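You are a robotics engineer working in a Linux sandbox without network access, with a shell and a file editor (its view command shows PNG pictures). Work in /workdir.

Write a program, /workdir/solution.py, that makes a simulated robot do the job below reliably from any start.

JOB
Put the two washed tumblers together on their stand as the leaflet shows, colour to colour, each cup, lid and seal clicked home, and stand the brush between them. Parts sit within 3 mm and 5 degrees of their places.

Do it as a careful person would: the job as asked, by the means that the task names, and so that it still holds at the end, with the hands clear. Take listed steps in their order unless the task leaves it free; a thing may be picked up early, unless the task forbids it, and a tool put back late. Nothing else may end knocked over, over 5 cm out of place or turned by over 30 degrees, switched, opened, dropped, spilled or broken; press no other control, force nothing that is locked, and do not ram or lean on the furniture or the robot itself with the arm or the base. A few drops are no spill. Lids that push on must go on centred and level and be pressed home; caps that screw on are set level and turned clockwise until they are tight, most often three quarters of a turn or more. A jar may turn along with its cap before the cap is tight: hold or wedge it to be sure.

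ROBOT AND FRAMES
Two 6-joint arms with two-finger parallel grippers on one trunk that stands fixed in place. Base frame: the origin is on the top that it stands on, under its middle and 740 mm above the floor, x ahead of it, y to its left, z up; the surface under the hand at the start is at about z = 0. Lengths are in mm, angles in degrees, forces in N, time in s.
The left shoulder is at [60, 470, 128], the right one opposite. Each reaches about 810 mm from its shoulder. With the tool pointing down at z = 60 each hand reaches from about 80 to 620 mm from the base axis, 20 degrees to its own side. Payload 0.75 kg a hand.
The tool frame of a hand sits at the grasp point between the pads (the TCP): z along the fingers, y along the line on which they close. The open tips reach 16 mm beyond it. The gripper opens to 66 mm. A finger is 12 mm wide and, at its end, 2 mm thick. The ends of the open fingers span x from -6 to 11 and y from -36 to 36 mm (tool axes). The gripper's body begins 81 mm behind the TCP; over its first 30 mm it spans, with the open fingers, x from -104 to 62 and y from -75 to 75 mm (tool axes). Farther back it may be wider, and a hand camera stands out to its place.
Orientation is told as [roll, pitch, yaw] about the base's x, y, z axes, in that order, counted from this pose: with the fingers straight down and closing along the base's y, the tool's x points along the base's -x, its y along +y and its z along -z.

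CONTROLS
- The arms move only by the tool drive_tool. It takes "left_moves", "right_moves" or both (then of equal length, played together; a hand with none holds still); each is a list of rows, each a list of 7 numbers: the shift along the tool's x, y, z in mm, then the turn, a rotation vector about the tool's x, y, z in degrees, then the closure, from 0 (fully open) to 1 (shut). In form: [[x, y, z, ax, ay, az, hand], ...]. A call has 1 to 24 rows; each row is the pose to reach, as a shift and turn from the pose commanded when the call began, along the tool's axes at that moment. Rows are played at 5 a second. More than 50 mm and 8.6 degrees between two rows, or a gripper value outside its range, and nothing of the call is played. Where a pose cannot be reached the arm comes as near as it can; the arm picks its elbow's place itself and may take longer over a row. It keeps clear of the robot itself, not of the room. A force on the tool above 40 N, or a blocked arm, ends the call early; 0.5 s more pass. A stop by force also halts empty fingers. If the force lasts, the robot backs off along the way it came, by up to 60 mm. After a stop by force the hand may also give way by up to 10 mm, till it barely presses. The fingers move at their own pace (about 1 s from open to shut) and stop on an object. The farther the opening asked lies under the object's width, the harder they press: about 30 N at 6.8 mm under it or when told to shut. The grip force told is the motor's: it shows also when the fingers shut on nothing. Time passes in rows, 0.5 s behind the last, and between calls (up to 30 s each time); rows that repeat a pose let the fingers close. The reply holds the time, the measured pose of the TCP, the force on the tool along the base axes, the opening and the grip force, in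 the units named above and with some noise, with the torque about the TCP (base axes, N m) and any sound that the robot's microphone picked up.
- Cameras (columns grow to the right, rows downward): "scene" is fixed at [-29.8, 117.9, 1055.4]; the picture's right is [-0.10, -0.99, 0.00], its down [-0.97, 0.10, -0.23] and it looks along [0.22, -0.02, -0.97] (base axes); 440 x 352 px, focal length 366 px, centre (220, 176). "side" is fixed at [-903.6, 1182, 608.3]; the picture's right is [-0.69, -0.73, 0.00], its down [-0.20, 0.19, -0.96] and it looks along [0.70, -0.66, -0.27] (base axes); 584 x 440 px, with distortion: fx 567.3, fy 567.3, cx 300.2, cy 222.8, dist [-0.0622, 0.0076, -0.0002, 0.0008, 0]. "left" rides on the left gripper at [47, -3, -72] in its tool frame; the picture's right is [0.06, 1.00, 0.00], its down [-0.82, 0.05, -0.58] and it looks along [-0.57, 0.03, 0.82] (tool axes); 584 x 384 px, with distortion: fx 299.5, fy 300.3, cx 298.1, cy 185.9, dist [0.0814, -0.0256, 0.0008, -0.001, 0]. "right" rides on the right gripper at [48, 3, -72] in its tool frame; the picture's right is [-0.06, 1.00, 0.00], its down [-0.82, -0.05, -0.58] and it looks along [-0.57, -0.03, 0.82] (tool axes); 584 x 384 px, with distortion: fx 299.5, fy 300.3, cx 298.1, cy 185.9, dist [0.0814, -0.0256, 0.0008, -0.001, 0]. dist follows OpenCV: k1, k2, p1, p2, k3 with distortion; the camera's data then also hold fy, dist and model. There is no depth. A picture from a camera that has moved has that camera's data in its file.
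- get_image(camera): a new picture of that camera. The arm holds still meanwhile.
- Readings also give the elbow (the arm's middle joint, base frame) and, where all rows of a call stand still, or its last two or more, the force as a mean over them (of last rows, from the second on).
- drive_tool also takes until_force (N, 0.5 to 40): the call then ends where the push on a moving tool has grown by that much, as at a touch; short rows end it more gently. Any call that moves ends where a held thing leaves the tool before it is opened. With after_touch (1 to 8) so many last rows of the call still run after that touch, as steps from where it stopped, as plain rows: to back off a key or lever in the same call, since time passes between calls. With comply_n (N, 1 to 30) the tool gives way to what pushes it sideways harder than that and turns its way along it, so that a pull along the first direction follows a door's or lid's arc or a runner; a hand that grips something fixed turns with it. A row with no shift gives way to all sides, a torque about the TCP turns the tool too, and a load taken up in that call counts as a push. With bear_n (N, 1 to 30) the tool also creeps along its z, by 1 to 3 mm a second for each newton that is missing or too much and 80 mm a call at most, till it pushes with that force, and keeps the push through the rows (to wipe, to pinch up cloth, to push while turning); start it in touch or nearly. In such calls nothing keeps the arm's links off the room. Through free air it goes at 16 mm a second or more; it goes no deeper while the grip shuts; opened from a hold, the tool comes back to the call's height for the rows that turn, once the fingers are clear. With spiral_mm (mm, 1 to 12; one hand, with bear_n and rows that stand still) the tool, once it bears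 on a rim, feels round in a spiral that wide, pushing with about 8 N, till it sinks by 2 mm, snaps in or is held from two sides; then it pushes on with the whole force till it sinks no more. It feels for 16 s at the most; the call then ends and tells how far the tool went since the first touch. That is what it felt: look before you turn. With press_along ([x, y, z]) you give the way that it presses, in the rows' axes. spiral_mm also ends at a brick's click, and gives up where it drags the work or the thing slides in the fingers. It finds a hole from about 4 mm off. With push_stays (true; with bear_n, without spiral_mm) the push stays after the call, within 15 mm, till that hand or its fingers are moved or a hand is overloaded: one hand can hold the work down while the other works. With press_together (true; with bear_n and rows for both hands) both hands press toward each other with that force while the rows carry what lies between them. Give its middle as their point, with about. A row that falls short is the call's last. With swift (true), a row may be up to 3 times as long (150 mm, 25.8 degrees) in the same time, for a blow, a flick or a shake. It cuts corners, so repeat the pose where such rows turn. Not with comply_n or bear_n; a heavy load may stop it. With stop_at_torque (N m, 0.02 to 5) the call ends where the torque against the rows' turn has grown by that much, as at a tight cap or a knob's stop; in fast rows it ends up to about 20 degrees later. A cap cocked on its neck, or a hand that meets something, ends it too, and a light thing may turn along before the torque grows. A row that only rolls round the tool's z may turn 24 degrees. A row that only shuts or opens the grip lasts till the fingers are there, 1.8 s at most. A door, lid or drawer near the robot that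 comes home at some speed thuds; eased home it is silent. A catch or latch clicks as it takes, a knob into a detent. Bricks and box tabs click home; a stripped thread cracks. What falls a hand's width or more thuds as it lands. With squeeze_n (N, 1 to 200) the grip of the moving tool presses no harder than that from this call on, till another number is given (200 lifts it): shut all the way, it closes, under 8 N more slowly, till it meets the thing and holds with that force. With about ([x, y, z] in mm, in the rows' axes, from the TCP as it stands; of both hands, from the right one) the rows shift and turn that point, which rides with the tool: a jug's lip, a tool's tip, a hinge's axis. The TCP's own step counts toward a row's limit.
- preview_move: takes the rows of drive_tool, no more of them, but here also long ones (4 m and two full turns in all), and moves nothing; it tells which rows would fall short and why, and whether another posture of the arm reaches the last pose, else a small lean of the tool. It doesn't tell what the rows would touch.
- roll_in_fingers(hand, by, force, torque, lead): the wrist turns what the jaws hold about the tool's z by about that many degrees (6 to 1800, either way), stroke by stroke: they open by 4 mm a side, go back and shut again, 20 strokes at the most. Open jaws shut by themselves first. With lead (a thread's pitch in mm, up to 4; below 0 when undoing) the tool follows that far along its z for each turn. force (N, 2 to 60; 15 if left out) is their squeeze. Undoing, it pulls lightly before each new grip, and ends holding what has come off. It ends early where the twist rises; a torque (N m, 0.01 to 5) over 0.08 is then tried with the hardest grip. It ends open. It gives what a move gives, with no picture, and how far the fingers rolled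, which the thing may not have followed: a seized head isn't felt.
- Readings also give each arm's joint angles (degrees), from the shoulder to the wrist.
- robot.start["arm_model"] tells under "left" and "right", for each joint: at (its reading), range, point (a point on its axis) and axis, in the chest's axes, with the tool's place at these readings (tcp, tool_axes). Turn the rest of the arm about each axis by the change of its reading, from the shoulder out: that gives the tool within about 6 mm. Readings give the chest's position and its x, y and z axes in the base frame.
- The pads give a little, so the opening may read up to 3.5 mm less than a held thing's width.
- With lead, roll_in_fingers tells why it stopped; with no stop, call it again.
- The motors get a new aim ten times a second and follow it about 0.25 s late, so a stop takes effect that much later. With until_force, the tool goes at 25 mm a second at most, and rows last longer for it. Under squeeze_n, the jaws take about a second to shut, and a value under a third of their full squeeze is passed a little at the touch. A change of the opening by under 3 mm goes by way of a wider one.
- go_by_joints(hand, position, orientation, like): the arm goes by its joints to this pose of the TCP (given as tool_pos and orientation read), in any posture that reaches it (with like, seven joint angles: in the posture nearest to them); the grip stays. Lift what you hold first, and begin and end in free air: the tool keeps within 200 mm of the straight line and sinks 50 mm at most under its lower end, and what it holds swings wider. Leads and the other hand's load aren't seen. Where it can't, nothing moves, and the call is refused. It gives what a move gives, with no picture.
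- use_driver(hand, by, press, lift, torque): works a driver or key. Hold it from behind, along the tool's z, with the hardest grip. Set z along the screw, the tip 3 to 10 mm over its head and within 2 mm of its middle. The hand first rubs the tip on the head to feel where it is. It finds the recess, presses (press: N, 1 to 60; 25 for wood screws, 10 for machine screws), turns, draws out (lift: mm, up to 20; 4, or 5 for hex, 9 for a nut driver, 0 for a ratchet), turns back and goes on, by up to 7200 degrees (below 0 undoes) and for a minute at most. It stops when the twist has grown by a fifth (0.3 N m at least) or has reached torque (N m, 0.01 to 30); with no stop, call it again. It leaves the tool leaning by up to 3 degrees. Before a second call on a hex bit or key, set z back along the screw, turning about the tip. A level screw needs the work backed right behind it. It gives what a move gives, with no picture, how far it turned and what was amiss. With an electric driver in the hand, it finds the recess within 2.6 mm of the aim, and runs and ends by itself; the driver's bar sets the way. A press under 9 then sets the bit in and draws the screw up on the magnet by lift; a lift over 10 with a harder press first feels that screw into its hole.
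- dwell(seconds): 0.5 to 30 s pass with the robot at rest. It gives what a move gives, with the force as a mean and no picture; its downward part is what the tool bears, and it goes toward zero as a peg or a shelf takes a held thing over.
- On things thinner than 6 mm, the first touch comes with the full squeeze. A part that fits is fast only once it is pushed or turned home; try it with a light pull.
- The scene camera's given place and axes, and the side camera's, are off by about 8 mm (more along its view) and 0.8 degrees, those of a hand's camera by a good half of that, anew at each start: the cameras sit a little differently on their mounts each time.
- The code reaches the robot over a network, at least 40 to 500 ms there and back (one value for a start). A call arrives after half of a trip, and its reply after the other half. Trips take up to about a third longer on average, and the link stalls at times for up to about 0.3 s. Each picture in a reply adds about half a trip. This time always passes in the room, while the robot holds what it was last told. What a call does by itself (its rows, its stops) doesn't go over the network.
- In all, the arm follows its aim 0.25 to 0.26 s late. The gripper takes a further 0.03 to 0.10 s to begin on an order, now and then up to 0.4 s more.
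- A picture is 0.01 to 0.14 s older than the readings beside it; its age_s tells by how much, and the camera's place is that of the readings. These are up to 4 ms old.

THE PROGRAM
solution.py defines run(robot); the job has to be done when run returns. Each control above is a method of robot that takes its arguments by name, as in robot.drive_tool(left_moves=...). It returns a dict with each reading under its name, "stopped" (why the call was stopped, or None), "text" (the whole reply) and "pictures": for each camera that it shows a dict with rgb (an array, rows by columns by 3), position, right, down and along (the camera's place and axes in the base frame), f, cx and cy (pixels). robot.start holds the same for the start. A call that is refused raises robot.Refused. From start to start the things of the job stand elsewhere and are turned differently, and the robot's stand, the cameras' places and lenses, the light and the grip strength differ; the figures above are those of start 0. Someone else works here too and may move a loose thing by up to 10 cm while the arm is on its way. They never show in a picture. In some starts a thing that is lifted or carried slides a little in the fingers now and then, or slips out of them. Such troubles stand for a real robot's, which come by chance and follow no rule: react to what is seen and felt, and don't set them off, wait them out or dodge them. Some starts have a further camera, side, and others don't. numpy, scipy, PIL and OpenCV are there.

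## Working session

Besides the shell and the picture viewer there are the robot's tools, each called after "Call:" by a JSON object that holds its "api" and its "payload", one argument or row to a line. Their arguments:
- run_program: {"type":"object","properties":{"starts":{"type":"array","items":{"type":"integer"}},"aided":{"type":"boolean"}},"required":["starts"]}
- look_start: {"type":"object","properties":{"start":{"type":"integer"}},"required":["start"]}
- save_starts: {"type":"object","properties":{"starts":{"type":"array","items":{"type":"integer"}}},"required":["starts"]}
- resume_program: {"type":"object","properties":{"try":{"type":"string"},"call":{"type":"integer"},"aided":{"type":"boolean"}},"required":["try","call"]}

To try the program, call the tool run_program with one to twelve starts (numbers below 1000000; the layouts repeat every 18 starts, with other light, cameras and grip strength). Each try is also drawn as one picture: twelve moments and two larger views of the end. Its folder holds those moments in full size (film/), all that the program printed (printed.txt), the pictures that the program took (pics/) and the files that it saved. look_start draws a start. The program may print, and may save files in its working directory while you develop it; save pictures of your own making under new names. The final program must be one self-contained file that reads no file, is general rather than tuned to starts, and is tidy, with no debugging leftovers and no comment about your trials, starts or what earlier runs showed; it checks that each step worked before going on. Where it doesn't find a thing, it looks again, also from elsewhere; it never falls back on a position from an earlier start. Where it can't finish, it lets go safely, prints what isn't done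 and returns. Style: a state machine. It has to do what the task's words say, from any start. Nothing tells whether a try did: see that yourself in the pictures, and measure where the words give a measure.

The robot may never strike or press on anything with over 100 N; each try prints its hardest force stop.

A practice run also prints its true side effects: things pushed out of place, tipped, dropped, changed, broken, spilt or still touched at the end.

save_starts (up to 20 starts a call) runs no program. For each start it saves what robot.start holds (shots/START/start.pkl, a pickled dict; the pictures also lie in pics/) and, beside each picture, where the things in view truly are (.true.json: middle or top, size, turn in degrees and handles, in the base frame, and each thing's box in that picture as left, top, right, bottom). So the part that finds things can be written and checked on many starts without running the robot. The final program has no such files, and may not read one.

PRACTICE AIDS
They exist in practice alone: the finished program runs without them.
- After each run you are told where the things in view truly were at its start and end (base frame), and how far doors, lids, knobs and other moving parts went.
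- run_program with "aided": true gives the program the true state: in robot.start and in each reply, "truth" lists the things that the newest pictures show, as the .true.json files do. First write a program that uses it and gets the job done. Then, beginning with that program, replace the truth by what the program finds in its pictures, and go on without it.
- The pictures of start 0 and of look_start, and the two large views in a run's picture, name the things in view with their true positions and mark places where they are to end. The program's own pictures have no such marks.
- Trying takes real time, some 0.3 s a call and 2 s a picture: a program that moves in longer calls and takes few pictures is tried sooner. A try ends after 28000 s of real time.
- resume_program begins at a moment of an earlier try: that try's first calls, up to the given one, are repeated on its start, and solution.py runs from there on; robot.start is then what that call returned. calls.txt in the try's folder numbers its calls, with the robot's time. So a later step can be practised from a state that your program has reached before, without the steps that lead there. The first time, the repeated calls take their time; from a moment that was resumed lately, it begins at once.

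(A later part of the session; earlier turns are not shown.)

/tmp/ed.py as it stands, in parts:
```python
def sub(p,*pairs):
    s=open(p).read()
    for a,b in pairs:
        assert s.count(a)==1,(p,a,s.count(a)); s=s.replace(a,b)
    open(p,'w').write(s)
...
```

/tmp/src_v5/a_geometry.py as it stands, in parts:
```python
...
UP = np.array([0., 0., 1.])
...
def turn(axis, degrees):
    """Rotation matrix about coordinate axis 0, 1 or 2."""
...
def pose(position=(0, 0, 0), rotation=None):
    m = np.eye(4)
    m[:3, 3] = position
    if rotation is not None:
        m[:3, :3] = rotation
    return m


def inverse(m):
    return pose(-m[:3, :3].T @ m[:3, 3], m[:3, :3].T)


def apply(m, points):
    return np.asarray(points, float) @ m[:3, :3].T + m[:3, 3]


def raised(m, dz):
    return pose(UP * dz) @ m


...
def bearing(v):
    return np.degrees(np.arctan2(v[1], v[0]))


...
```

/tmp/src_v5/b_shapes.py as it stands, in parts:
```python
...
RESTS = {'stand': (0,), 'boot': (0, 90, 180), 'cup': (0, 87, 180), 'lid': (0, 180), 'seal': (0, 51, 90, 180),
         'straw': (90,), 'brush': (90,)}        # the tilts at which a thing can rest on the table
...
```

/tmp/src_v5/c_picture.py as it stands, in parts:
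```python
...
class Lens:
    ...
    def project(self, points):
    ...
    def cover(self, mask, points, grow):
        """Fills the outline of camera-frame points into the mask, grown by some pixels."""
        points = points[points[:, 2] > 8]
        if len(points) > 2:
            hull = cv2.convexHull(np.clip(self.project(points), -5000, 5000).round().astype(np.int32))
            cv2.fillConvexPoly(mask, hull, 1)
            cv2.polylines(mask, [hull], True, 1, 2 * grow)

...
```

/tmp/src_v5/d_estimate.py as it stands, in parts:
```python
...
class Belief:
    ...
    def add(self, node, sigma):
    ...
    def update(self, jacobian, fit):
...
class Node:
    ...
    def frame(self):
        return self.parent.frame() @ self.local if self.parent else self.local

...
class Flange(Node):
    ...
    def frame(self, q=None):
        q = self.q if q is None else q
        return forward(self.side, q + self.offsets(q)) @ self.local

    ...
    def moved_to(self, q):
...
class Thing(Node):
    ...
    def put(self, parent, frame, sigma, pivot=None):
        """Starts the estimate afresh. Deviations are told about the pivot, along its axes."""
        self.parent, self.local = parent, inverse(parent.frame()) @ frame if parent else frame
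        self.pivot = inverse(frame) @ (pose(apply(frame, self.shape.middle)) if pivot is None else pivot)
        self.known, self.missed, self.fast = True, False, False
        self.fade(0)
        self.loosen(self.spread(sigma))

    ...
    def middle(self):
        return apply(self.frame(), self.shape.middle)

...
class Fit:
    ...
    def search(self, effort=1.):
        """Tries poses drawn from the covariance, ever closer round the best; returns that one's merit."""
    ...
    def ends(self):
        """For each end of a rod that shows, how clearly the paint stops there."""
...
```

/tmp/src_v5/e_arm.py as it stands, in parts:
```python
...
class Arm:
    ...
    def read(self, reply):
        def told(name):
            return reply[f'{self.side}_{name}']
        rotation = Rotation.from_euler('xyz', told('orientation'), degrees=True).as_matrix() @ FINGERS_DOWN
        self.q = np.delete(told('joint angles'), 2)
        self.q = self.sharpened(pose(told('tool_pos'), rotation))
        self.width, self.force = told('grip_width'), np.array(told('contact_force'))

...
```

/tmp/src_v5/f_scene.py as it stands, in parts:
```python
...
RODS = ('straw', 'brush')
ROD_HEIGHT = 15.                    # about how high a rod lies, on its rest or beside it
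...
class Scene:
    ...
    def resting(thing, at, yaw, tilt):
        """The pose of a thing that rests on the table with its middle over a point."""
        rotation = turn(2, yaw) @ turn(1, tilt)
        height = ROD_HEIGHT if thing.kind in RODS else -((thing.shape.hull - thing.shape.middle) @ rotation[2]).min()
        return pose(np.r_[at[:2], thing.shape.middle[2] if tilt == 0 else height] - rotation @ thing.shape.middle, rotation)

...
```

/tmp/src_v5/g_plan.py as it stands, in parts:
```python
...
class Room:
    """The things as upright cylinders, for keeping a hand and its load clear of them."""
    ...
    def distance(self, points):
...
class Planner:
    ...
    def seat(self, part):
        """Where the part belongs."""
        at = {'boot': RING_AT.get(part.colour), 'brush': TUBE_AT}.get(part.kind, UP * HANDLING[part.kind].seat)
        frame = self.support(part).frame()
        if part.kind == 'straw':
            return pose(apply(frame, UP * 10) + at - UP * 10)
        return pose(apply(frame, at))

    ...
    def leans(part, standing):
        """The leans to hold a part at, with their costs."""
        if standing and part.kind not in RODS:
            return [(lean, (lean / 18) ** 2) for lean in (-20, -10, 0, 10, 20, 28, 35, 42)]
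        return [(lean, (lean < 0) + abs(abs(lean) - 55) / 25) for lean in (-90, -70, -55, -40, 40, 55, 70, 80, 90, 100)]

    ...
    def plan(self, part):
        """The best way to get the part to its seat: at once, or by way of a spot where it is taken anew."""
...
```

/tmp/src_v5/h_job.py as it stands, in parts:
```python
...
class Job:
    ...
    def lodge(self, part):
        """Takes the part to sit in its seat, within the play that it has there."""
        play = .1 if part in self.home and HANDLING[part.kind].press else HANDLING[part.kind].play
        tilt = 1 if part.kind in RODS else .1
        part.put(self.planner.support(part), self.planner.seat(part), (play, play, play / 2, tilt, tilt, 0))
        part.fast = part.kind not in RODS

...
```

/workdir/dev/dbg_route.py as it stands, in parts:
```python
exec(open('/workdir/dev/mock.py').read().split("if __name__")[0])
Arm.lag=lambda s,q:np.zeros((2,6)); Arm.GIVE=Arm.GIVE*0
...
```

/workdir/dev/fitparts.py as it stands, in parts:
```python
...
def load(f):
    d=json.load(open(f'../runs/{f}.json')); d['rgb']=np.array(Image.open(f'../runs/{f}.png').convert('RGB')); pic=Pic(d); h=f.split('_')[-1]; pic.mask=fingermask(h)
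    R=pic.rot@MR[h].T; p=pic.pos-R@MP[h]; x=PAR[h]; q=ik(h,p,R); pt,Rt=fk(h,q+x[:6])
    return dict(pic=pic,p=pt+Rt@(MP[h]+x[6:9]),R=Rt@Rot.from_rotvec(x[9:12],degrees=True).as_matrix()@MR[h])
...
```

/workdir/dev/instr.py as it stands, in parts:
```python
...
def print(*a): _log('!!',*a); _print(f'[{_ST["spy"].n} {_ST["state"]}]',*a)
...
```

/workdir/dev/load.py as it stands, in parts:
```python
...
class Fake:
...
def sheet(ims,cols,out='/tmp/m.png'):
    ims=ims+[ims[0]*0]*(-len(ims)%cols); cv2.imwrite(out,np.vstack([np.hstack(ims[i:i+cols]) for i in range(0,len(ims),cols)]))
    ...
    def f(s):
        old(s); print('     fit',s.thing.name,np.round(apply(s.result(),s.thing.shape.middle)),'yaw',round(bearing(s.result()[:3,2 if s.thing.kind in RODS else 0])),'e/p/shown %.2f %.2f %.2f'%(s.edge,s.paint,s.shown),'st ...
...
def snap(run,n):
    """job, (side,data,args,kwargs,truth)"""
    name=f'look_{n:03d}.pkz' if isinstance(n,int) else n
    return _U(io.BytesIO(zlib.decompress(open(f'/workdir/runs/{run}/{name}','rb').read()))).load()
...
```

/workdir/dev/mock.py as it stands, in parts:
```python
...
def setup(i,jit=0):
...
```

```bash
cd /workdir && grep -h '^!!' runs/024_*/log.txt | grep -v 'cpu\|All parts' | sort | uniq -c; grep -n -B22 -A25 'did not close' runs/024_start41/log.txt | cut -c1-220
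```

```text
      1 !! Not done: brush
      1 !! approach (orange boot): it is not where it was
      1 !! carry (orange boot): stopped in row 2 (right hand): the held thing left the tool; the commanded pose is now the measured one
      1 !! carry (orange straw): stopped in row 17 (right hand): the held thing left the tool; the commanded pose is now the measured one
      1 !! carry (teal lid): stopped in row 19 (left hand): the held thing left the tool; the commanded pose is now the measured one
      1 !! grasp (teal seal): the fingers did not close on it
      1 !! insert (orange cup): it does not go in
      6 !! prepare (brush): no hand can take it to its place
235-      #196 t346 r z114.8 F[-0.8, -1.8, 8.8] w57.2 true [407, -122, 69] t0  SNAP
236-  [196 t346] tighten orange cup pad off [-0.01  0.13  0.11]
237-      #197 t347 r z114.9 F[-0.9, -1.0, -0.5] w57.2 true [407, -123, 69] t0  
238-      #198 t349 r z115.1 F[-1.0, -0.3, -0.5] w66.0 true [407, -123, 69] t0  
239-      #199 t350 r z168.9 F[0.0, -0.5, -3.0] w66.0 true [407, -123, 69] t0  
240-  [199 t350] choose orange cup true [0, 0, 0] home True doubted []
241-  [199 t350] prepare teal seal 
242-  [199 t350] approach teal seal right lean 28 cost 7 spot None
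243-    look 54 right 0.2s tsea:100[-2,3,0]
244-  [202 t357] grasp teal seal 
245-      #203 t359 r z37.2 F[0.2, 1.3, 1.0] w46.0 true [304, 140, 10] t0  
246-      #204 t360 r z34.6 F[-0.3, 1.0, 0.5] w46.0 true [304, 140, 10] t0  
247-      #205 t362 r z45.0 F[-0.7, 0.1, -1.7] w46.0 true [304, 140, 10] t0  
248-      #206 t363 r z38.6 F[-0.4, 0.2, 1.4] w46.0 true [304, 140, 10] t0  
249-      #207 t364 r z33.4 F[-1.9, -2.9, 0.5] w46.0 true [304, 140, 10] t0  
250-      #208 t366 r z29.3 F[0.5, -0.1, 1.7] w46.0 true [304, 140, 10] t0  
251-      #209 t367 r z22.7 F[-0.1, 1.4, 1.2] w46.0 true [304, 140, 10] t0  
252-      #210 t368 r z27.8 F[2.6, 5.2, -0.6] w46.0 true [304, 140, 10] t0  
253-      #211 t370 r z22.7 F[1.6, 0.5, 1.8] w46.0 true [304, 140, 10] t0  
254-      #212 t372 r z33.4 F[2.5, 3.9, -1.4] w46.0 true [304, 140, 10] t0  
255-      #213 t374 r z36.3 F[0.8, 1.5, -1.1] w0.0 true [304, 140, 10] t0  
256-      #214 t375 r z37.2 F[-0.6, -0.7, -1.3] w46.4 true [304, 140, 10] t0  
257:!! grasp (teal seal): the fingers did not close on it
258-  [214 t375] recover teal seal 
259-  [214 t375] withdraw teal seal 
260-  [215 t377] choose teal seal 
261-  [215 t377] search teal seal 
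262-    look 55 left 0.3s tsea:84[-2,3,0]
263-  [217 t380] choose teal seal 
264-  [217 t380] prepare teal seal 
265-  [218 t384] approach teal seal right lean 28 cost 7 spot None
266-    look 56 right 0.3s tsea:99[-2,3,0]
267-  [220 t385] grasp teal seal 
268-      #221 t388 r z35.8 F[-0.2, 1.4, 0.7] w46.4 true [304, 140, 10] t0  
269-      #222 t390 r z46.4 F[0.4, -0.6, -1.3] w46.4 true [304, 140, 10] t0  
270-      #223 t392 r z38.2 F[0.5, 1.0, 1.3] w46.4 true [304, 140, 10] t0  
271-      #224 t393 r z21.2 F[-0.3, 2.0, 1.2] w46.4 true [304, 140, 10] t0  
272-      #225 t394 r z33.6 F[0.6, 1.5, -1.2] w46.4 true [304, 140, 10] t0  
273-      #226 t396 r z26.9 F[-0.3, -0.5, 0.9] w46.4 true [304, 140, 10] t0  
274-      #227 t398 r z23.3 F[-0.7, -4.2, 0.6] w25.7 true [304, 139, 10] t0  
275-  [227 t398] lift teal seal pad off [-0.67 -1.1  -2.33]
276-      #228 t400 r z54.7 F[-0.4, 1.3, -1.8] w25.7 true [304, 140, 41] t0  
277-  [228 t400] carry teal seal 
278-  [230 t409] aim teal seal 
279-    look 57 left 0.5s sta:81[-1,3,5] tboo:83[-1,2,0] oboo:82[0,4,0] tcup:89[-1,2,-1] ocup:93[0,4,0] tlid:98[-1,2,0] olid:100[0,4,0] tsea:92[-1,4,1] bru:94[3,2,1]
280-    look 58 right 0.3s oboo:78[0,4,0] ocup:92[0,4,0] tlid:98[-1,2,0] olid:99[0,4,0] tsea:92[-1,3,0]
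281-      #233 t412 r z171.0 F[0.7, 0.2, 2.3] w25.7 true [297, -123, 155] t0 rel [0, -1, 19]  
282-    look 59 left 0.4s sta:79[-1,4,5] tboo:85[-1,2,0] oboo:86[0,4,0] tcup:87[-1,2,-1] ocup:93[0,4,0] tlid:95[-1,2,0] olid:100[0,4,0] tsea:78[0,3,1] bru:94[3,2,1]
```

```bash
cd /workdir && ls runs/024_start42 | grep -v 'look_\|ov_' ; cat > dev/ends.py <<'E'
"""end offsets of all parts from their places, from the last truth in the log (aided runs)"""
import pickle,sys,numpy as np
def tr(r):
    t=r.get('truth'); return {} if t is None else {x['name']:x for x in (t['things'] if isinstance(t,dict) else t)}
for run in sys.argv[1:]:
    T={}
    for n,k,kw,r in pickle.load(open(run+'/log.pkl','rb')): T.update(tr(r))
    s=T['tumbler stand']; a=np.radians(s['yaw']); R=np.array([[np.cos(a),-np.sin(a)],[np.sin(a),np.cos(a)]]); out=[]
    for n,t in T.items():
        at=(0,31.4) if 'brush' in n else (-56,-5.9) if 'teal' in n else (56,-5.9) if 'orange' in n else None
        if at:
            e=R.T@(np.array(t['centre'][:2])-s['centre'][:2])-at
            if 'brush' in n or n.endswith('straw') or np.hypot(*e)>1.5: out.append(f"{n[0]}{n.split()[-1]} {np.round(e,1).tolist()} |{np.hypot(*e):.1f}| t{t['tilt']}")
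    print(run[5:],'  '.join(sorted(out)))
E
python dev/ends.py runs/022_* runs/023_* runs/024_*; cat shots/0/pics/000_scene.true.json | python -c "
import json,sys
d=json.load(sys.stdin); print({k:v for k,v in d.items() if k!='things'})
for t in d['things']: print(t)"
```

```text
calls.txt
end.pkz
film
film.png
log.pkl
log.txt
pics
printed.txt
solution.py
022_start10 ostraw [-0.5, -1.1] |1.2| t0  sbrush [-0.1, 0.8] |0.8| t0  tstraw [1.9, -0.5] |2.0| t0
022_start11 ostraw [-0.9, -0.8] |1.2| t0  sbrush [-1.1, -0.7] |1.3| t0  tstraw [0.6, -0.4] |0.7| t0
022_start12 ostraw [0.9, 1.9] |2.1| t0  sbrush [0.7, 0.6] |0.9| t0  tstraw [0.7, 0.8] |1.0| t0
022_start13 ostraw [-1.1, 1.6] |1.9| t0  sbrush [1.2, -0.0] |1.2| t0  tstraw [0.3, 0.1] |0.3| t0
022_start14 ostraw [-0.3, -0.9] |1.0| t0  sbrush [-0.5, -1.4] |1.5| t0  tstraw [0.6, -1.1] |1.3| t0
022_start16 ostraw [0.3, -0.0] |0.3| t180  sbrush [-0.3, -0.8] |0.9| t0  tstraw [-0.2, -1.0] |1.0| t0
022_start17 ostraw [-0.8, -0.2] |0.8| t1  sbrush [-0.1, 0.6] |0.6| t0  tstraw [0.1, 1.9] |1.9| t0
022_start2 ostraw [-0.2, 1.1] |1.1| t0  sbrush [-0.1, 0.8] |0.9| t0  tstraw [-1.0, 0.8] |1.3| t0
022_start6 ostraw [0.2, -0.3] |0.3| t0  sbrush [0.3, -1.1] |1.2| t0  tstraw [0.4, -0.9] |1.0| t0
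022_start7 oboot [-1.7, 0.7] |1.8| t0  olid [-1.7, 0.7] |1.8| t0  oseal [-1.7, 0.7] |1.8| t0  ostraw [-2.6, -0.3] |2.6| t179  otumbler [-1.7, 0.7] |1.8| t0  sbrush [1.4, -0.3] |1.4| t0  tstraw [1.2, 0.0] |1.2| t0
022_start8 ostraw [-0.3, 0.1] |0.3| t3  sbrush [-1.8, -0.9] |2.0| t0  tstraw [-2.5, -1.0] |2.7| t0
022_start9 ostraw [0.3, 0.1] |0.3| t0  sbrush [0.7, 0.4] |0.8| t0  tstraw [0.9, 0.0] |0.9| t0
023_start18 oboot [-0.7, -1.3] |1.5| t0  olid [-0.7, -1.3] |1.5| t0  oseal [-0.7, -1.3] |1.5| t0  ostraw [-0.1, -0.6] |0.6| t180  otumbler [-0.7, -1.3] |1.5| t0  sbrush [-0.7, 0.5] |0.8| t0  tstraw [1.2, -0.3] |1.2| t4
023_start19 ostraw [0.6, -0.2] |0.6| t0  sbrush [-0.2, 0.7] |0.7| t0  tstraw [-0.7, -0.1] |0.7| t0
023_start21 ostraw [-1.9, 0.8] |2.1| t0  sbrush [-1.6, 0.6] |1.7| t0  tboot [-1.9, -0.1] |1.9| t0  tlid [-1.9, -0.1] |1.9| t0  tseal [-1.9, -0.1] |1.9| t0  tstraw [-1.9, -0.1] |1.9| t0  ttumbler [-1.9, -0.1] |1.9| t0
023_start22 ostraw [-0.7, 2.1] |2.2| t0  sbrush [-0.8, -0.0] |0.8| t0  tstraw [0.3, 0.8] |0.8| t0
023_start23 ostraw [-1.0, -1.1] |1.5| t0  sbrush [0.0, 0.6] |0.6| t0  tstraw [-1.0, 0.9] |1.3| t0
023_start25 ostraw [-0.6, -0.2] |0.6| t180  sbrush [-1.7, 0.6] |1.8| t0  tstraw [-0.8, 0.9] |1.2| t0
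023_start28 ostraw [-0.7, 0.3] |0.8| t0  sbrush [-0.7, -0.0] |0.7| t0  tstraw [0.3, 0.7] |0.7| t0
023_start33 oseal [1.3, -1.4] |1.9| t0  ostraw [-281.6, -199.4] |345.0| t90  sbrush [-0.9, -1.9] |2.1| t0  tlid [274.0, 232.2] |359.2| t0  tseal [496.5, 100.9] |506.7| t0  tstraw [-211.0, -277.6] |348.7| t90  ttumbler [293.9, 65.9] |301.2| t0
023_start35 ostraw [-1.6, -1.3] |2.0| t0  sbrush [-0.6, -0.4] |0.7| t0  tstraw [-0.8, 0.9] |1.2| t1
023_start36 ostraw [1.3, -0.4] |1.4| t0  sbrush [-0.7, 0.5] |0.8| t0  tstraw [1.2, -0.3] |1.2| t0
023_start37 ostraw [0.6, -0.2] |0.6| t0  sbrush [-0.1, -1.3] |1.3| t0  tstraw [-0.9, 1.9] |2.1| t0
023_start39 ostraw [-2.0, -0.1] |2.0| t0  sbrush [0.0, 0.6] |0.6| t0  tboot [58.0, 113.9] |127.8| t0  tlid [-242.0, -131.1] |275.2| t0  tseal [-345.0, -5.1] |345.0| t0  tstraw [457.0, -0.1] |457.0| t90  ttumbler [-98.0, 92.9] |135.0| t0
024_start16 ostraw [-0.5, -0.6] |0.8| t180  sbrush [1.1, -0.9] |1.4| t0  tstraw [0.6, -0.4] |0.7| t0
024_start33 ostraw [0.3, 0.3] |0.5| t180  sbrush [-229.8, -285.3] |366.4| t90  tstraw [1.3, -1.4] |1.9| t0
024_start36 oboot [-0.7, -1.3] |1.5| t0  olid [-0.7, -1.3] |1.5| t0  oseal [-0.7, -1.3] |1.5| t0  ostraw [-1.5, -0.7] |1.6| t180  otumbler [-0.7, -1.3] |1.5| t0  sbrush [-0.7, 0.5] |0.8| t0  tstraw [-0.4, 1.0] |1.0| t0
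024_start39 ostraw [0.0, -0.1] |0.1| t180  sbrush [1.0, 0.6] |1.2| t0  tstraw [-1.0, 0.9] |1.3| t0
024_start40 ostraw [0.2, 0.3] |0.3| t0  sbrush [0.1, 0.4] |0.4| t0  tstraw [0.3, 0.8] |0.8| t0
024_start41 ostraw [-1.0, -0.1] |1.0| t0  sbrush [0.0, 0.6] |0.6| t0  tstraw [1.0, 0.9] |1.3| t0
024_start42 ostraw [1.2, -0.2] |1.2| t1  sbrush [-3.7, -1.6] |4.0| t3  tstraw [0.4, -0.9] |1.0| t0
024_start43 ostraw [-0.6, -1.2] |1.3| t0  sbrush [-1.7, 0.6] |1.8| t0  tstraw [-1.7, -2.1] |2.7| t180
024_start44 ostraw [0.0, 2.1] |2.1| t0  sbrush [-0.5, 1.0] |1.1| t0  tstraw [-1.5, -1.2] |1.9| t0
024_start45 ostraw [0.3, 0.1] |0.3| t0  sbrush [-0.3, 0.6] |0.7| t0  tstraw [-0.8, 1.5] |1.7| t0
024_start46 ostraw [-1.3, -0.5] |1.4| t0  sbrush [0.7, 0.2] |0.8| t0  tstraw [0.9, 1.5] |1.7| t0
024_start47 ostraw [0.9, -0.1] |0.9| t0  sbrush [1.2, -1.0] |1.5| t0  tboot [1.5, -0.0] |1.5| t0  tlid [1.5, -0.0] |1.5| t0  tseal [1.5, -0.0] |1.5| t0  tstraw [1.5, -0.0] |1.5| t0  ttumbler [1.5, -0.0] |1.5| t0
{'time_s': 0.0}
{'name': 'tumbler stand', 'centre': [353.0, 73.0, 29.0], 'size': [200.0, 96.0, 57.0], 'yaw': -50.0, 'tilt': 0, 'foot_top_z': [0.0, 57.0], 'box': [192, 105, 258, 165]}
{'name': 'teal silicone boot', 'centre': [298.0, -89.0, 15.0], 'size': [59.0, 59.0, 30.0], 'yaw': -76.0, 'tilt': 0, 'foot_top_z': [0.0, 30.0], 'box': [270, 133, 291, 154]}
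{'name': 'teal straw', 'centre': [210.0, -365.0, 18.0], 'size': [8.0, 8.0, 170.0], 'yaw': -122.0, 'tilt': 90, 'foot_top_z': [13.0, 23.0], 'box': [364, 172, 373, 188]}
{'name': 'orange silicone boot', 'centre': [132.0, 203.0, 15.0], 'size': [59.0, 59.0, 30.0], 'yaw': -135.0, 'tilt': 0, 'foot_top_z': [0.0, 30.0], 'box': [178, 196, 199, 217]}
{'name': 'orange straw', 'centre': [257.0, -291.0, 18.0], 'size': [8.0, 8.0, 170.0], 'yaw': -122.0, 'tilt': 90, 'foot_top_z': [13.0, 23.0], 'box': [337, 145, 352, 175]}
{'name': 'straw brush', 'centre': [250.0, -338.0, 19.0], 'size': [10.0, 10.0, 174.0], 'yaw': -122.0, 'tilt': 90, 'foot_top_z': [13.0, 24.0], 'box': [352, 162, 360, 176]}
{'name': 'teal tumbler', 'centre': [428.0, 236.0, 53.0], 'size': [58.0, 58.0, 105.0], 'yaw': -112.0, 'tilt': 0, 'foot_top_z': [0.0, 105.0], 'box': [157, 92, 180, 123]}
{'name': 'teal tumbler lid', 'centre': [247.0, 300.0, 11.0], 'size': [59.0, 59.0, 22.0], 'yaw': -123.0, 'tilt': 0, 'foot_top_z': [0.0, 22.0], 'box': [144, 162, 164, 182]}
{'name': 'teal straw seal', 'centre': [336.0, 431.0, 10.0], 'size': [27.0, 27.0, 19.0], 'yaw': -68.0, 'tilt': 0, 'foot_top_z': [0.0, 19.0], 'box': [105, 143, 114, 153]}
{'name': 'orange tumbler', 'centre': [494.0, 338.0, 53.0], 'size': [58.0, 58.0, 105.0], 'yaw': 115.0, 'tilt': 0, 'foot_top_z': [0.0, 105.0], 'box': [120, 75, 146, 106]}
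{'name': 'orange tumbler lid', 'centre': [430.0, -142.0, 11.0], 'size': [59.0, 59.0, 22.0], 'yaw': -68.0, 'tilt': 0, 'foot_top_z': [0.0, 22.0]}
{'name': 'orange straw seal', 'centre': [354.0, -186.0, 10.0], 'size': [27.0, 27.0, 19.0], 'yaw': -101.0, 'tilt': 0, 'foot_top_z': [0.0, 19.0]}
{'name': 'leaflet', 'centre': [583.0, 48.0, 133.0], 'size': [420.0, 193.0, 265.0], 'yaw': -90.0, 'tilt': 0, 'foot_top_z': [0.0, 265.0], 'box': [144, 0, 304, 97]}
{'name': 'straw rest', 'centre': [233.0, -328.0, 10.0], 'size': [130.0, 90.0, 19.0], 'yaw': -122.0, 'tilt': 0, 'foot_top_z': [0.0, 19.0], 'box': [335, 142, 379, 180]}
```

View /workdir/start0/pics/000_right.png

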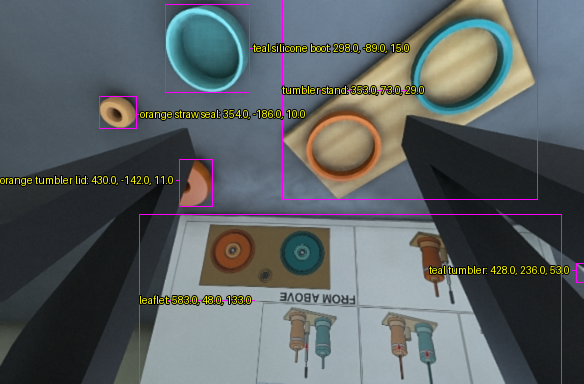

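```bash
cd /workdir && grep -n -A2 'approach.*straw\|aim.*straw' runs/024_start41/log.txt | cut -c1-170 | head -30; grep -n -A45 'carry brush' runs/024_start42/log.txt | cut -c1-200
```

```text
333:  [273 t468] approach teal straw right lean 70 cost 8 spot None
334-    look 70 right 0.3s tstr:95[3,3,1] ostr:97[3,3,1] bru:96[3,2,1]
335-  [276 t477] grasp teal straw 
--
343:  [284 t497] aim teal straw 
344-    look 71 left 0.4s tboo:86[0,3,0] tcup:96[0,3,-1] ocup:94[1,4,0] tlid:96[0,3,0] olid:97[1,4,1] tsea:100[0,3,0] osea:100[1,4,0] tstr:99[0,2,0] ostr:95[3,3,1] bru:76
345-    look 72 right 0.3s tstr:100[0,0,-1]
--
374:  [309 t529] approach orange straw right lean 80 cost 9 spot None
375-    look 78 right 0.3s ostr:100[3,3,1] bru:95[3,2,1]
376-  [312 t539] grasp orange straw 
--
383:  [319 t557] aim orange straw 
384-    look 79 left 0.5s sta:77[0,3,5] oboo:94[1,3,0] ocup:96[1,3,0] tlid:100[0,3,0] olid:91[1,3,1] tsea:91[0,3,0] osea:100[1,3,0] tstr:100[0,3,0] ostr:100[0,4,2] bru:87
385-    look 80 right 0.2s ostr:100[0,3,0]
448:  [374 t592] carry brush 
449-  [377 t606] aim brush 
450-    look 93 left 0.3s sta:81[0,-1,5] tboo:84[0,-2,0] oboo:67[0,-1,0] tcup:91[0,-2,-1] ocup:99[0,-1,0] tlid:97[0,-2,0] olid:98[0,-1,0] osea:97[0,-1,0] ostr:100[-1,-1,0] bru:100[-1,-1,0]
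451-    look 94 right 0.3s ostr:92[-1,-1,0] bru:68[-1,-1,0]
452-      #380 t608 r z229.4 F[-0.5, 0.4, 0.2] w6.4 true [251, -53, 153] t0 rel [0, -1, 54]  
453-    look 95 left 0.6s sta:84[0,-1,5] tboo:80[0,-2,0] oboo:73[0,-1,0] tcup:94[0,-2,-1] ocup:96[0,-1,0] tlid:94[0,-2,0] olid:98[0,-1,0] tsea:100[0,-2,0] osea:88[0,-1,0] tstr:100[0,-2,-1] ostr:97[-1,
454-    look 96 right 0.5s osea:100[0,-1,0] tstr:97[0,-2,-1] ostr:93[-1,-1,0] bru:65[-1,-1,0]
455-      #383 t611 r z224.5 F[-0.5, -0.6, 1.5] w6.4 true [252, -53, 148] t0 rel [1, -1, 49]  
456-  [383 t611] insert brush est [ 0.47  0.23 49.71] axis [-0.19  0.15] true [1, -1, 49]
457-      #384 t612 r z219.2 F[-0.3, 0.3, 1.0] w6.4 true [252, -53, 143] t0 rel [1, -1, 44]  
458-      #385 t614 r z214.3 F[-0.2, 0.0, 0.9] w6.4 true [252, -54, 138] t0 rel [1, -2, 39]  
459-      #386 t615 r z209.4 F[-1.0, 0.9, 1.3] w6.4 true [252, -53, 133] t0 rel [1, -1, 34]  
460-    look 97 left 0.5s sta:84[0,-1,5] tboo:80[0,-2,0] oboo:72[0,-1,0] tcup:89[0,-2,-1] ocup:96[0,-1,0] tlid:94[0,-2,0] olid:98[0,-1,0] tsea:78[0,-2,0] osea:100[0,-1,0] tstr:95[0,-1,-1] ostr:100[-1,
461-      #388 t617 r z181.1 F[0.3, 0.3, 0.2] w6.4 true [250, -53, 104] t0 rel [-1, -1, 5]  
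462-      #389 t618 r z176.8 F[-0.9, 0.3, 1.1] w6.4 true [250, -53, 100] t0 rel [-1, -1, 1]  
463-      #390 t619 r z175.8 F[0.3, 0.2, 3.0] w6.4 true [251, -52, 99] t0 rel [0, 0, 0]  
464-      #391 t620 r z175.8 F[-2.2, 1.3, 6.4] w6.4 true [251, -51, 99] t0 rel [0, 1, 0]  
465-      #392 t621 r z175.7 F[-0.8, -0.5, 10.3] w6.2 true [251, -51, 99] t0 rel [0, 1, 0]  
466-  [392 t621] release brush est [0.64 2.32 0.3 ] axis [-0.35 -0.29] true [0, 1, 0]
467-      #393 t622 r z175.8 F[-0.7, 0.8, -0.5] w6.4 true [251, -51, 99] t0  
468-      #394 t624 r z175.9 F[0.6, 0.9, 0.0] w28.3 true [253, -57, 99] t4  
469-      #395 t625 r z217.9 F[0.7, 0.8, -2.3] w28.3 true [252, -56, 99] t3  
470-  [395 t625] check brush 
471-    look 98 left 0.4s sta:85[0,-2,5] tboo:73[0,-2,0] oboo:71[0,-1,0] tcup:93[0,-2,-1] ocup:96[0,-1,0] tlid:94[0,-2,0] olid:100[0,-1,0] tsea:100[0,-2,0] osea:100[0,-1,0] ostr:100[-1,-1,0] bru:91[-1
472-    look 99 right 0.3s osea:100[0,-1,0] tstr:88[0,-1,-1] ostr:87[-1,-1,0]
473-  [397 t625] choose brush true [1, -4, 0] home True doubted []
474-  [397 t625] inspect brush 
475-    look 100 left 0.4s sta:85[0,-2,5] tboo:79[0,-2,0] oboo:68[0,-1,0] tcup:91[0,-2,-1] ocup:91[0,-1,0] tlid:97[0,-2,0] olid:100[0,-1,0] tsea:100[0,-2,0] osea:96[0,-1,0] ostr:97[-1,-1,0] bru:91[-1,
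476-    look 101 right 0.4s sta:69[0,-2,5] tboo:80[0,-2,0] oboo:77[0,-1,0] tcup:85[0,-2,0] ocup:88[0,-1,0] tlid:98[0,-2,0] olid:100[0,-1,1] tsea:89[0,-2,0] osea:93[0,-1,0] bru:95[0,-1,0]
477-  [401 t636] finish brush 
478-!! All parts are in their places.
479-!! cpu 88 clock 643.6 looks 101
```

```bash
cd /workdir && cat > /tmp/t.py <<'E'
exec(open('/workdir/dev/load.py').read())
ims=[]
for run,n in (('024_start41',70),('024_start41',72),('024_start41',78),('024_start41',71)):
    job,(side,data,*_)=snap(run,n); im=data['rgb'][::-1,::-1,::-1]; ims.append(cv2.resize(im,None,fx=1.4,fy=1.4,interpolation=cv2.INTER_CUBIC))
sheet(ims,2)
E
python /tmp/t.py
```

```text
(no output)
```

View /tmp/m.png

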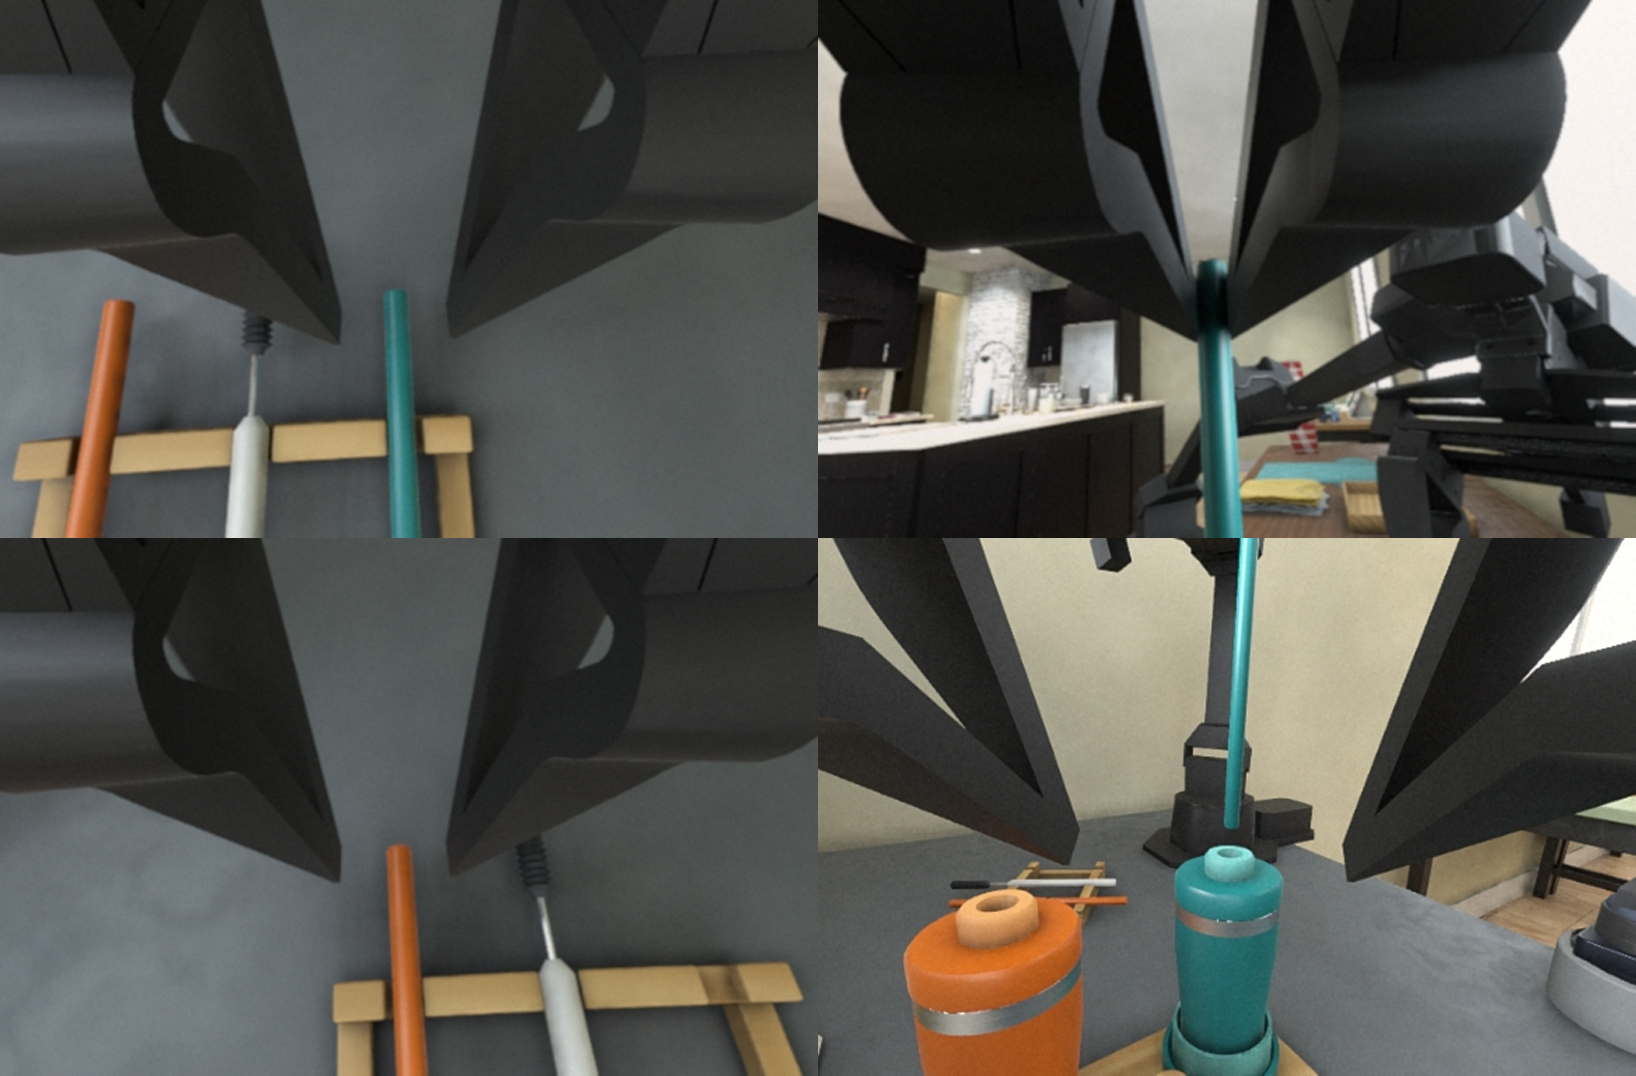

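```bash
cd /workdir && grep -A1 'approach orange straw' runs/024_start16/log.txt runs/024_start36/log.txt runs/024_start33/log.txt runs/024_start40/log.txt runs/024_start47/log.txt runs/024_start45/log.txt| grep look | cut -c1-80; cat > /tmp/t.py <<'E'
exec(open('/workdir/dev/load.py').read())
import re
ims=[]
for run in ('024_start16','024_start36','024_start33','024_start40','024_start47','024_start45'):
    n=int(re.search(r'approach orange straw.*\n\s+look (\d+)',open(f'runs/{run}/log.txt').read())[1])
    job,(side,data,*_)=snap(run,n); sc=job.scene; arm=sc.arms[side]; p=sc.parts['straw','orange']; arm.flange.moved_to(arm.q)
    e=apply(p.frame(),[0,0,0 if job.plan.end_over else 170]); u=arm.lens.project(apply(inverse(arm.camera.frame()),e))
    z=8; M=np.array([[-z,0,200+z*u[0]],[0,-z,150+z*u[1]]]); ims.append(cv2.warpAffine(data['rgb'][...,::-1].copy(),M,(400,400),flags=cv2.INTER_CUBIC))
sheet(ims,3)
E
python /tmp/t.py
```

```text
runs/024_start16/log.txt-    look 77 right 0.3s ostr:98[-7,-2,0] bru:100[-7,-1,0
runs/024_start36/log.txt-    look 77 right 0.3s ostr:95[-3,-3,0] bru:100[-4,-3,0
runs/024_start33/log.txt-    look 87 right 0.3s ostr:95[-1,-7,0] bru:93[-1,-7,0]
runs/024_start40/log.txt-    look 86 right 0.3s ostr:100[-2,-3,0] bru:86[-3,-4,0
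runs/024_start47/log.txt-    look 77 right 0.2s ostr:100[-2,0,1] bru:89[-2,-1,0]
runs/024_start45/log.txt-    look 81 right 0.3s ostr:100[-2,-4,0] bru:90[-2,-4,0
```

View /tmp/m.png

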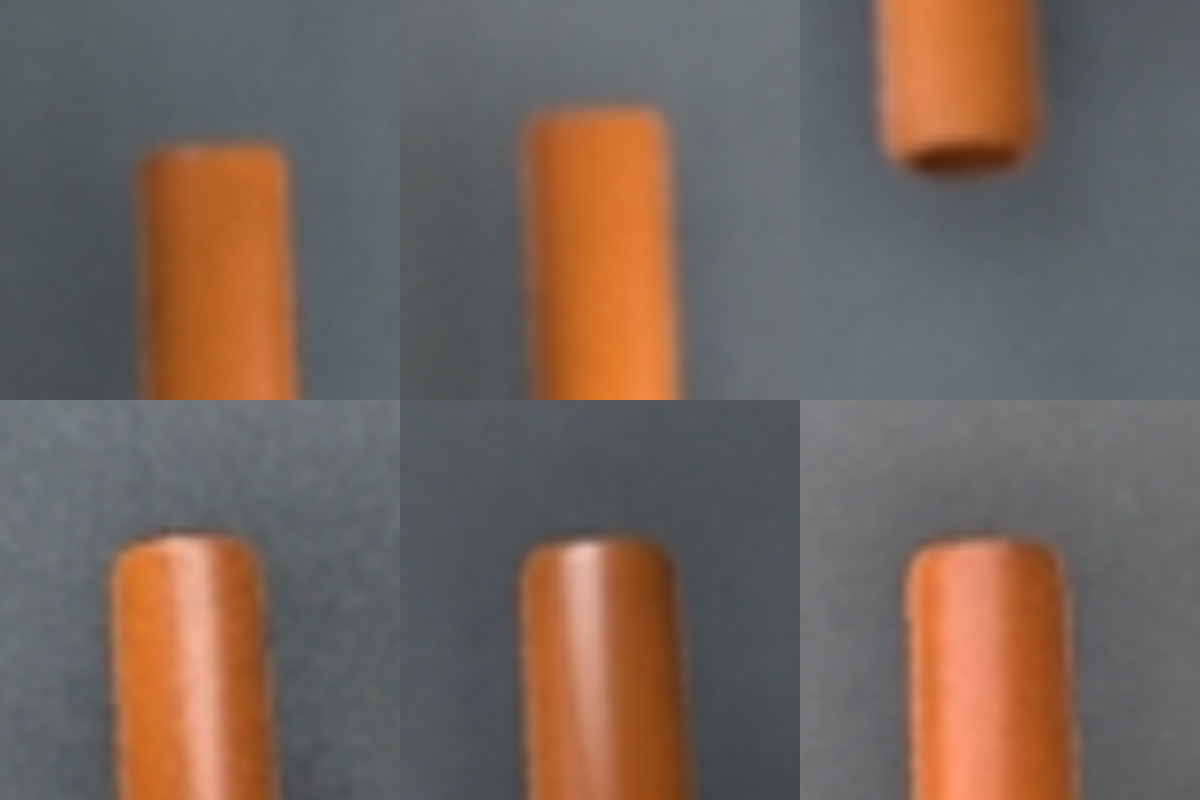

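```bash
cd /workdir
cat > dev/cover.py <<'E'
"""planner coverage: cover.py SCENARIO(jit|moved|dropped) KINDS(comma|all) SAMPLES layouts..."""
import sys; A=sys.argv[1:]; sys.argv=sys.argv[:1]; __name__='x'
exec(open('/workdir/dev/mock.py').read())
import collections
scen,kinds,N=A[0],A[1].split(','),int(A[2]); stat=collections.Counter(); tot=collections.Counter()
def stage(i,k,rng):
    m,job=setup(i); sc,pl=job.scene,job.planner
    sc.leaflet.frame=sc.leaflet.frame@pose([*rng.normal(size=2)*[7,10],0],turn(2,rng.normal()*2))
    for a in sc.arms.values(): a.flange.error[:6]=rng.normal(size=6)*[1,1,1,1.5,1.5,2]
    for p in job.parts[:k]: job.home.add(p); job.lodge(p)
    return job,job.parts[k]
def clear(job,part,frame):
    room=Room(job.scene,[part]); pts=apply(frame,np.vstack([part.shape.hull,np.outer(np.linspace(0,part.shape.height,12),UP)])); pts[:,2]=5
    return room.distance(pts).min()>3
if __name__=='x':
  for i in map(int,A[3:]):
    for k in range(11):
        for n in range(N):
            rng=np.random.default_rng([i,k,n]); job,part=stage(i,k,rng); sc,pl=job.scene,job.planner
            if kinds!=['all'] and part.kind not in kinds: break
            f0=part.frame(); tilt=90*(part.kind in RODS)
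            for _ in range(200):
                if scen=='jit': f=pose([*rng.normal(size=2)*3,0])@f0; break
                if scen=='moved': f=pose(turn(2,rng.uniform(0,360))@[rng.uniform(60,100),0,0])@f0
                else:
                    at=part.middle()+(pl.seat(part)[:3,3]-part.middle())*rng.uniform(0,1)+rng.normal(size=3)*50
                    tilt=rng.choice(RESTS[part.kind] if scen=='any' else [t for t in RESTS[part.kind] if t<180]); f=sc.resting(part,at,rng.uniform(0,360),tilt)
                    if part.kind in RODS: f=raised(f,part.shape.radius-ROD_HEIGHT)
                if clear(job,part,f): break
            part.put(None,f,[0]*6); t0=time.time(); key=(part.kind,int(tilt)); tot[key]+=1
            for hop in range(4):
                plan=pl.plan(part)
                if plan is None or plan.spot is None: break
                part.put(None,plan.spot,[0]*6)
            if plan is None or plan.spot is not None:
                stat[key]+=1; print('FAIL',i,k,n,part.name,'tilt',tilt,'at',np.round(apply(f,part.shape.middle)),'yaw',round(bearing(f[:3,2])),'hop',hop,flush=True)
  print({k:f'{stat[k]}/{tot[k]}' for k in tot})
E
python - <<'E'
exec(open('/workdir/dev/ed.py').read())
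sub('/workdir/src/g_plan.py',("for lean in (-90, -70, -55, -40, 40, 55, 70, 80, 90, 100)]","\n                for lean in (-110, -100, -90, -70, -55, -40, 40, 55, 70, 80, 90, 100, 110, 120)]"),("/ 25) \n","/ 25)\n"))
E
export OMP_NUM_THREADS=1; (timeout 560 python dev/cover.py jit all 2 $(seq 0 17) > /tmp/c_a.txt 2>&1 &) ; timeout 560 python dev/cover.py moved all 3 $(seq 0 17) > /tmp/c_b.txt 2>&1; cat /tmp/c_a.txt; echo; cat /tmp/c_b.txt
```

```text
{('boot', 0): '0/72', ('cup', 0): '0/72', ('lid', 0): '0/72', ('seal', 0): '0/72', ('straw', 90): '0/72', ('brush', 90): '0/36'}

FAIL 2 10 2 brush tilt 90 at [ 380. -356.   19.] yaw 21 hop 0
FAIL 3 8 1 teal straw tilt 90 at [ 330. -565.   18.] yaw 12 hop 0
FAIL 4 10 2 brush tilt 90 at [ 359. -422.   19.] yaw 38 hop 0
FAIL 7 8 0 teal straw tilt 90 at [ 286. -561.   18.] yaw -7 hop 0
FAIL 7 8 2 teal straw tilt 90 at [ 301. -584.   18.] yaw -7 hop 0
FAIL 7 10 1 brush tilt 90 at [ 318. -526.   19.] yaw -7 hop 0
FAIL 7 10 2 brush tilt 90 at [ 395. -388.   19.] yaw -7 hop 0
FAIL 9 8 2 teal straw tilt 90 at [ 237. -440.   18.] yaw 9 hop 0
FAIL 10 8 0 teal straw tilt 90 at [ 318. -580.   18.] yaw -7 hop 0
FAIL 10 8 1 teal straw tilt 90 at [ 378. -553.   18.] yaw -7 hop 0
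FAIL 10 8 2 teal straw tilt 90 at [ 382. -563.   18.] yaw -7 hop 0
FAIL 11 8 2 teal straw tilt 90 at [ 252. -533.   18.] yaw -2 hop 0
FAIL 12 10 1 brush tilt 90 at [ 391. -463.   19.] yaw 26 hop 0
FAIL 14 8 1 teal straw tilt 90 at [ 282. -541.   18.] yaw 5 hop 0
FAIL 14 8 2 teal straw tilt 90 at [ 262. -569.   18.] yaw 5 hop 0
FAIL 16 9 1 orange straw tilt 90 at [ 226. -337.   18.] yaw -24 hop 0
FAIL 17 8 0 teal straw tilt 90 at [ 242. -433.   18.] yaw 2 hop 0
{('boot', 0): '0/108', ('cup', 0): '0/108', ('lid', 0): '0/108', ('seal', 0): '0/108', ('straw', 90): '12/108', ('brush', 90): '5/54'}
```

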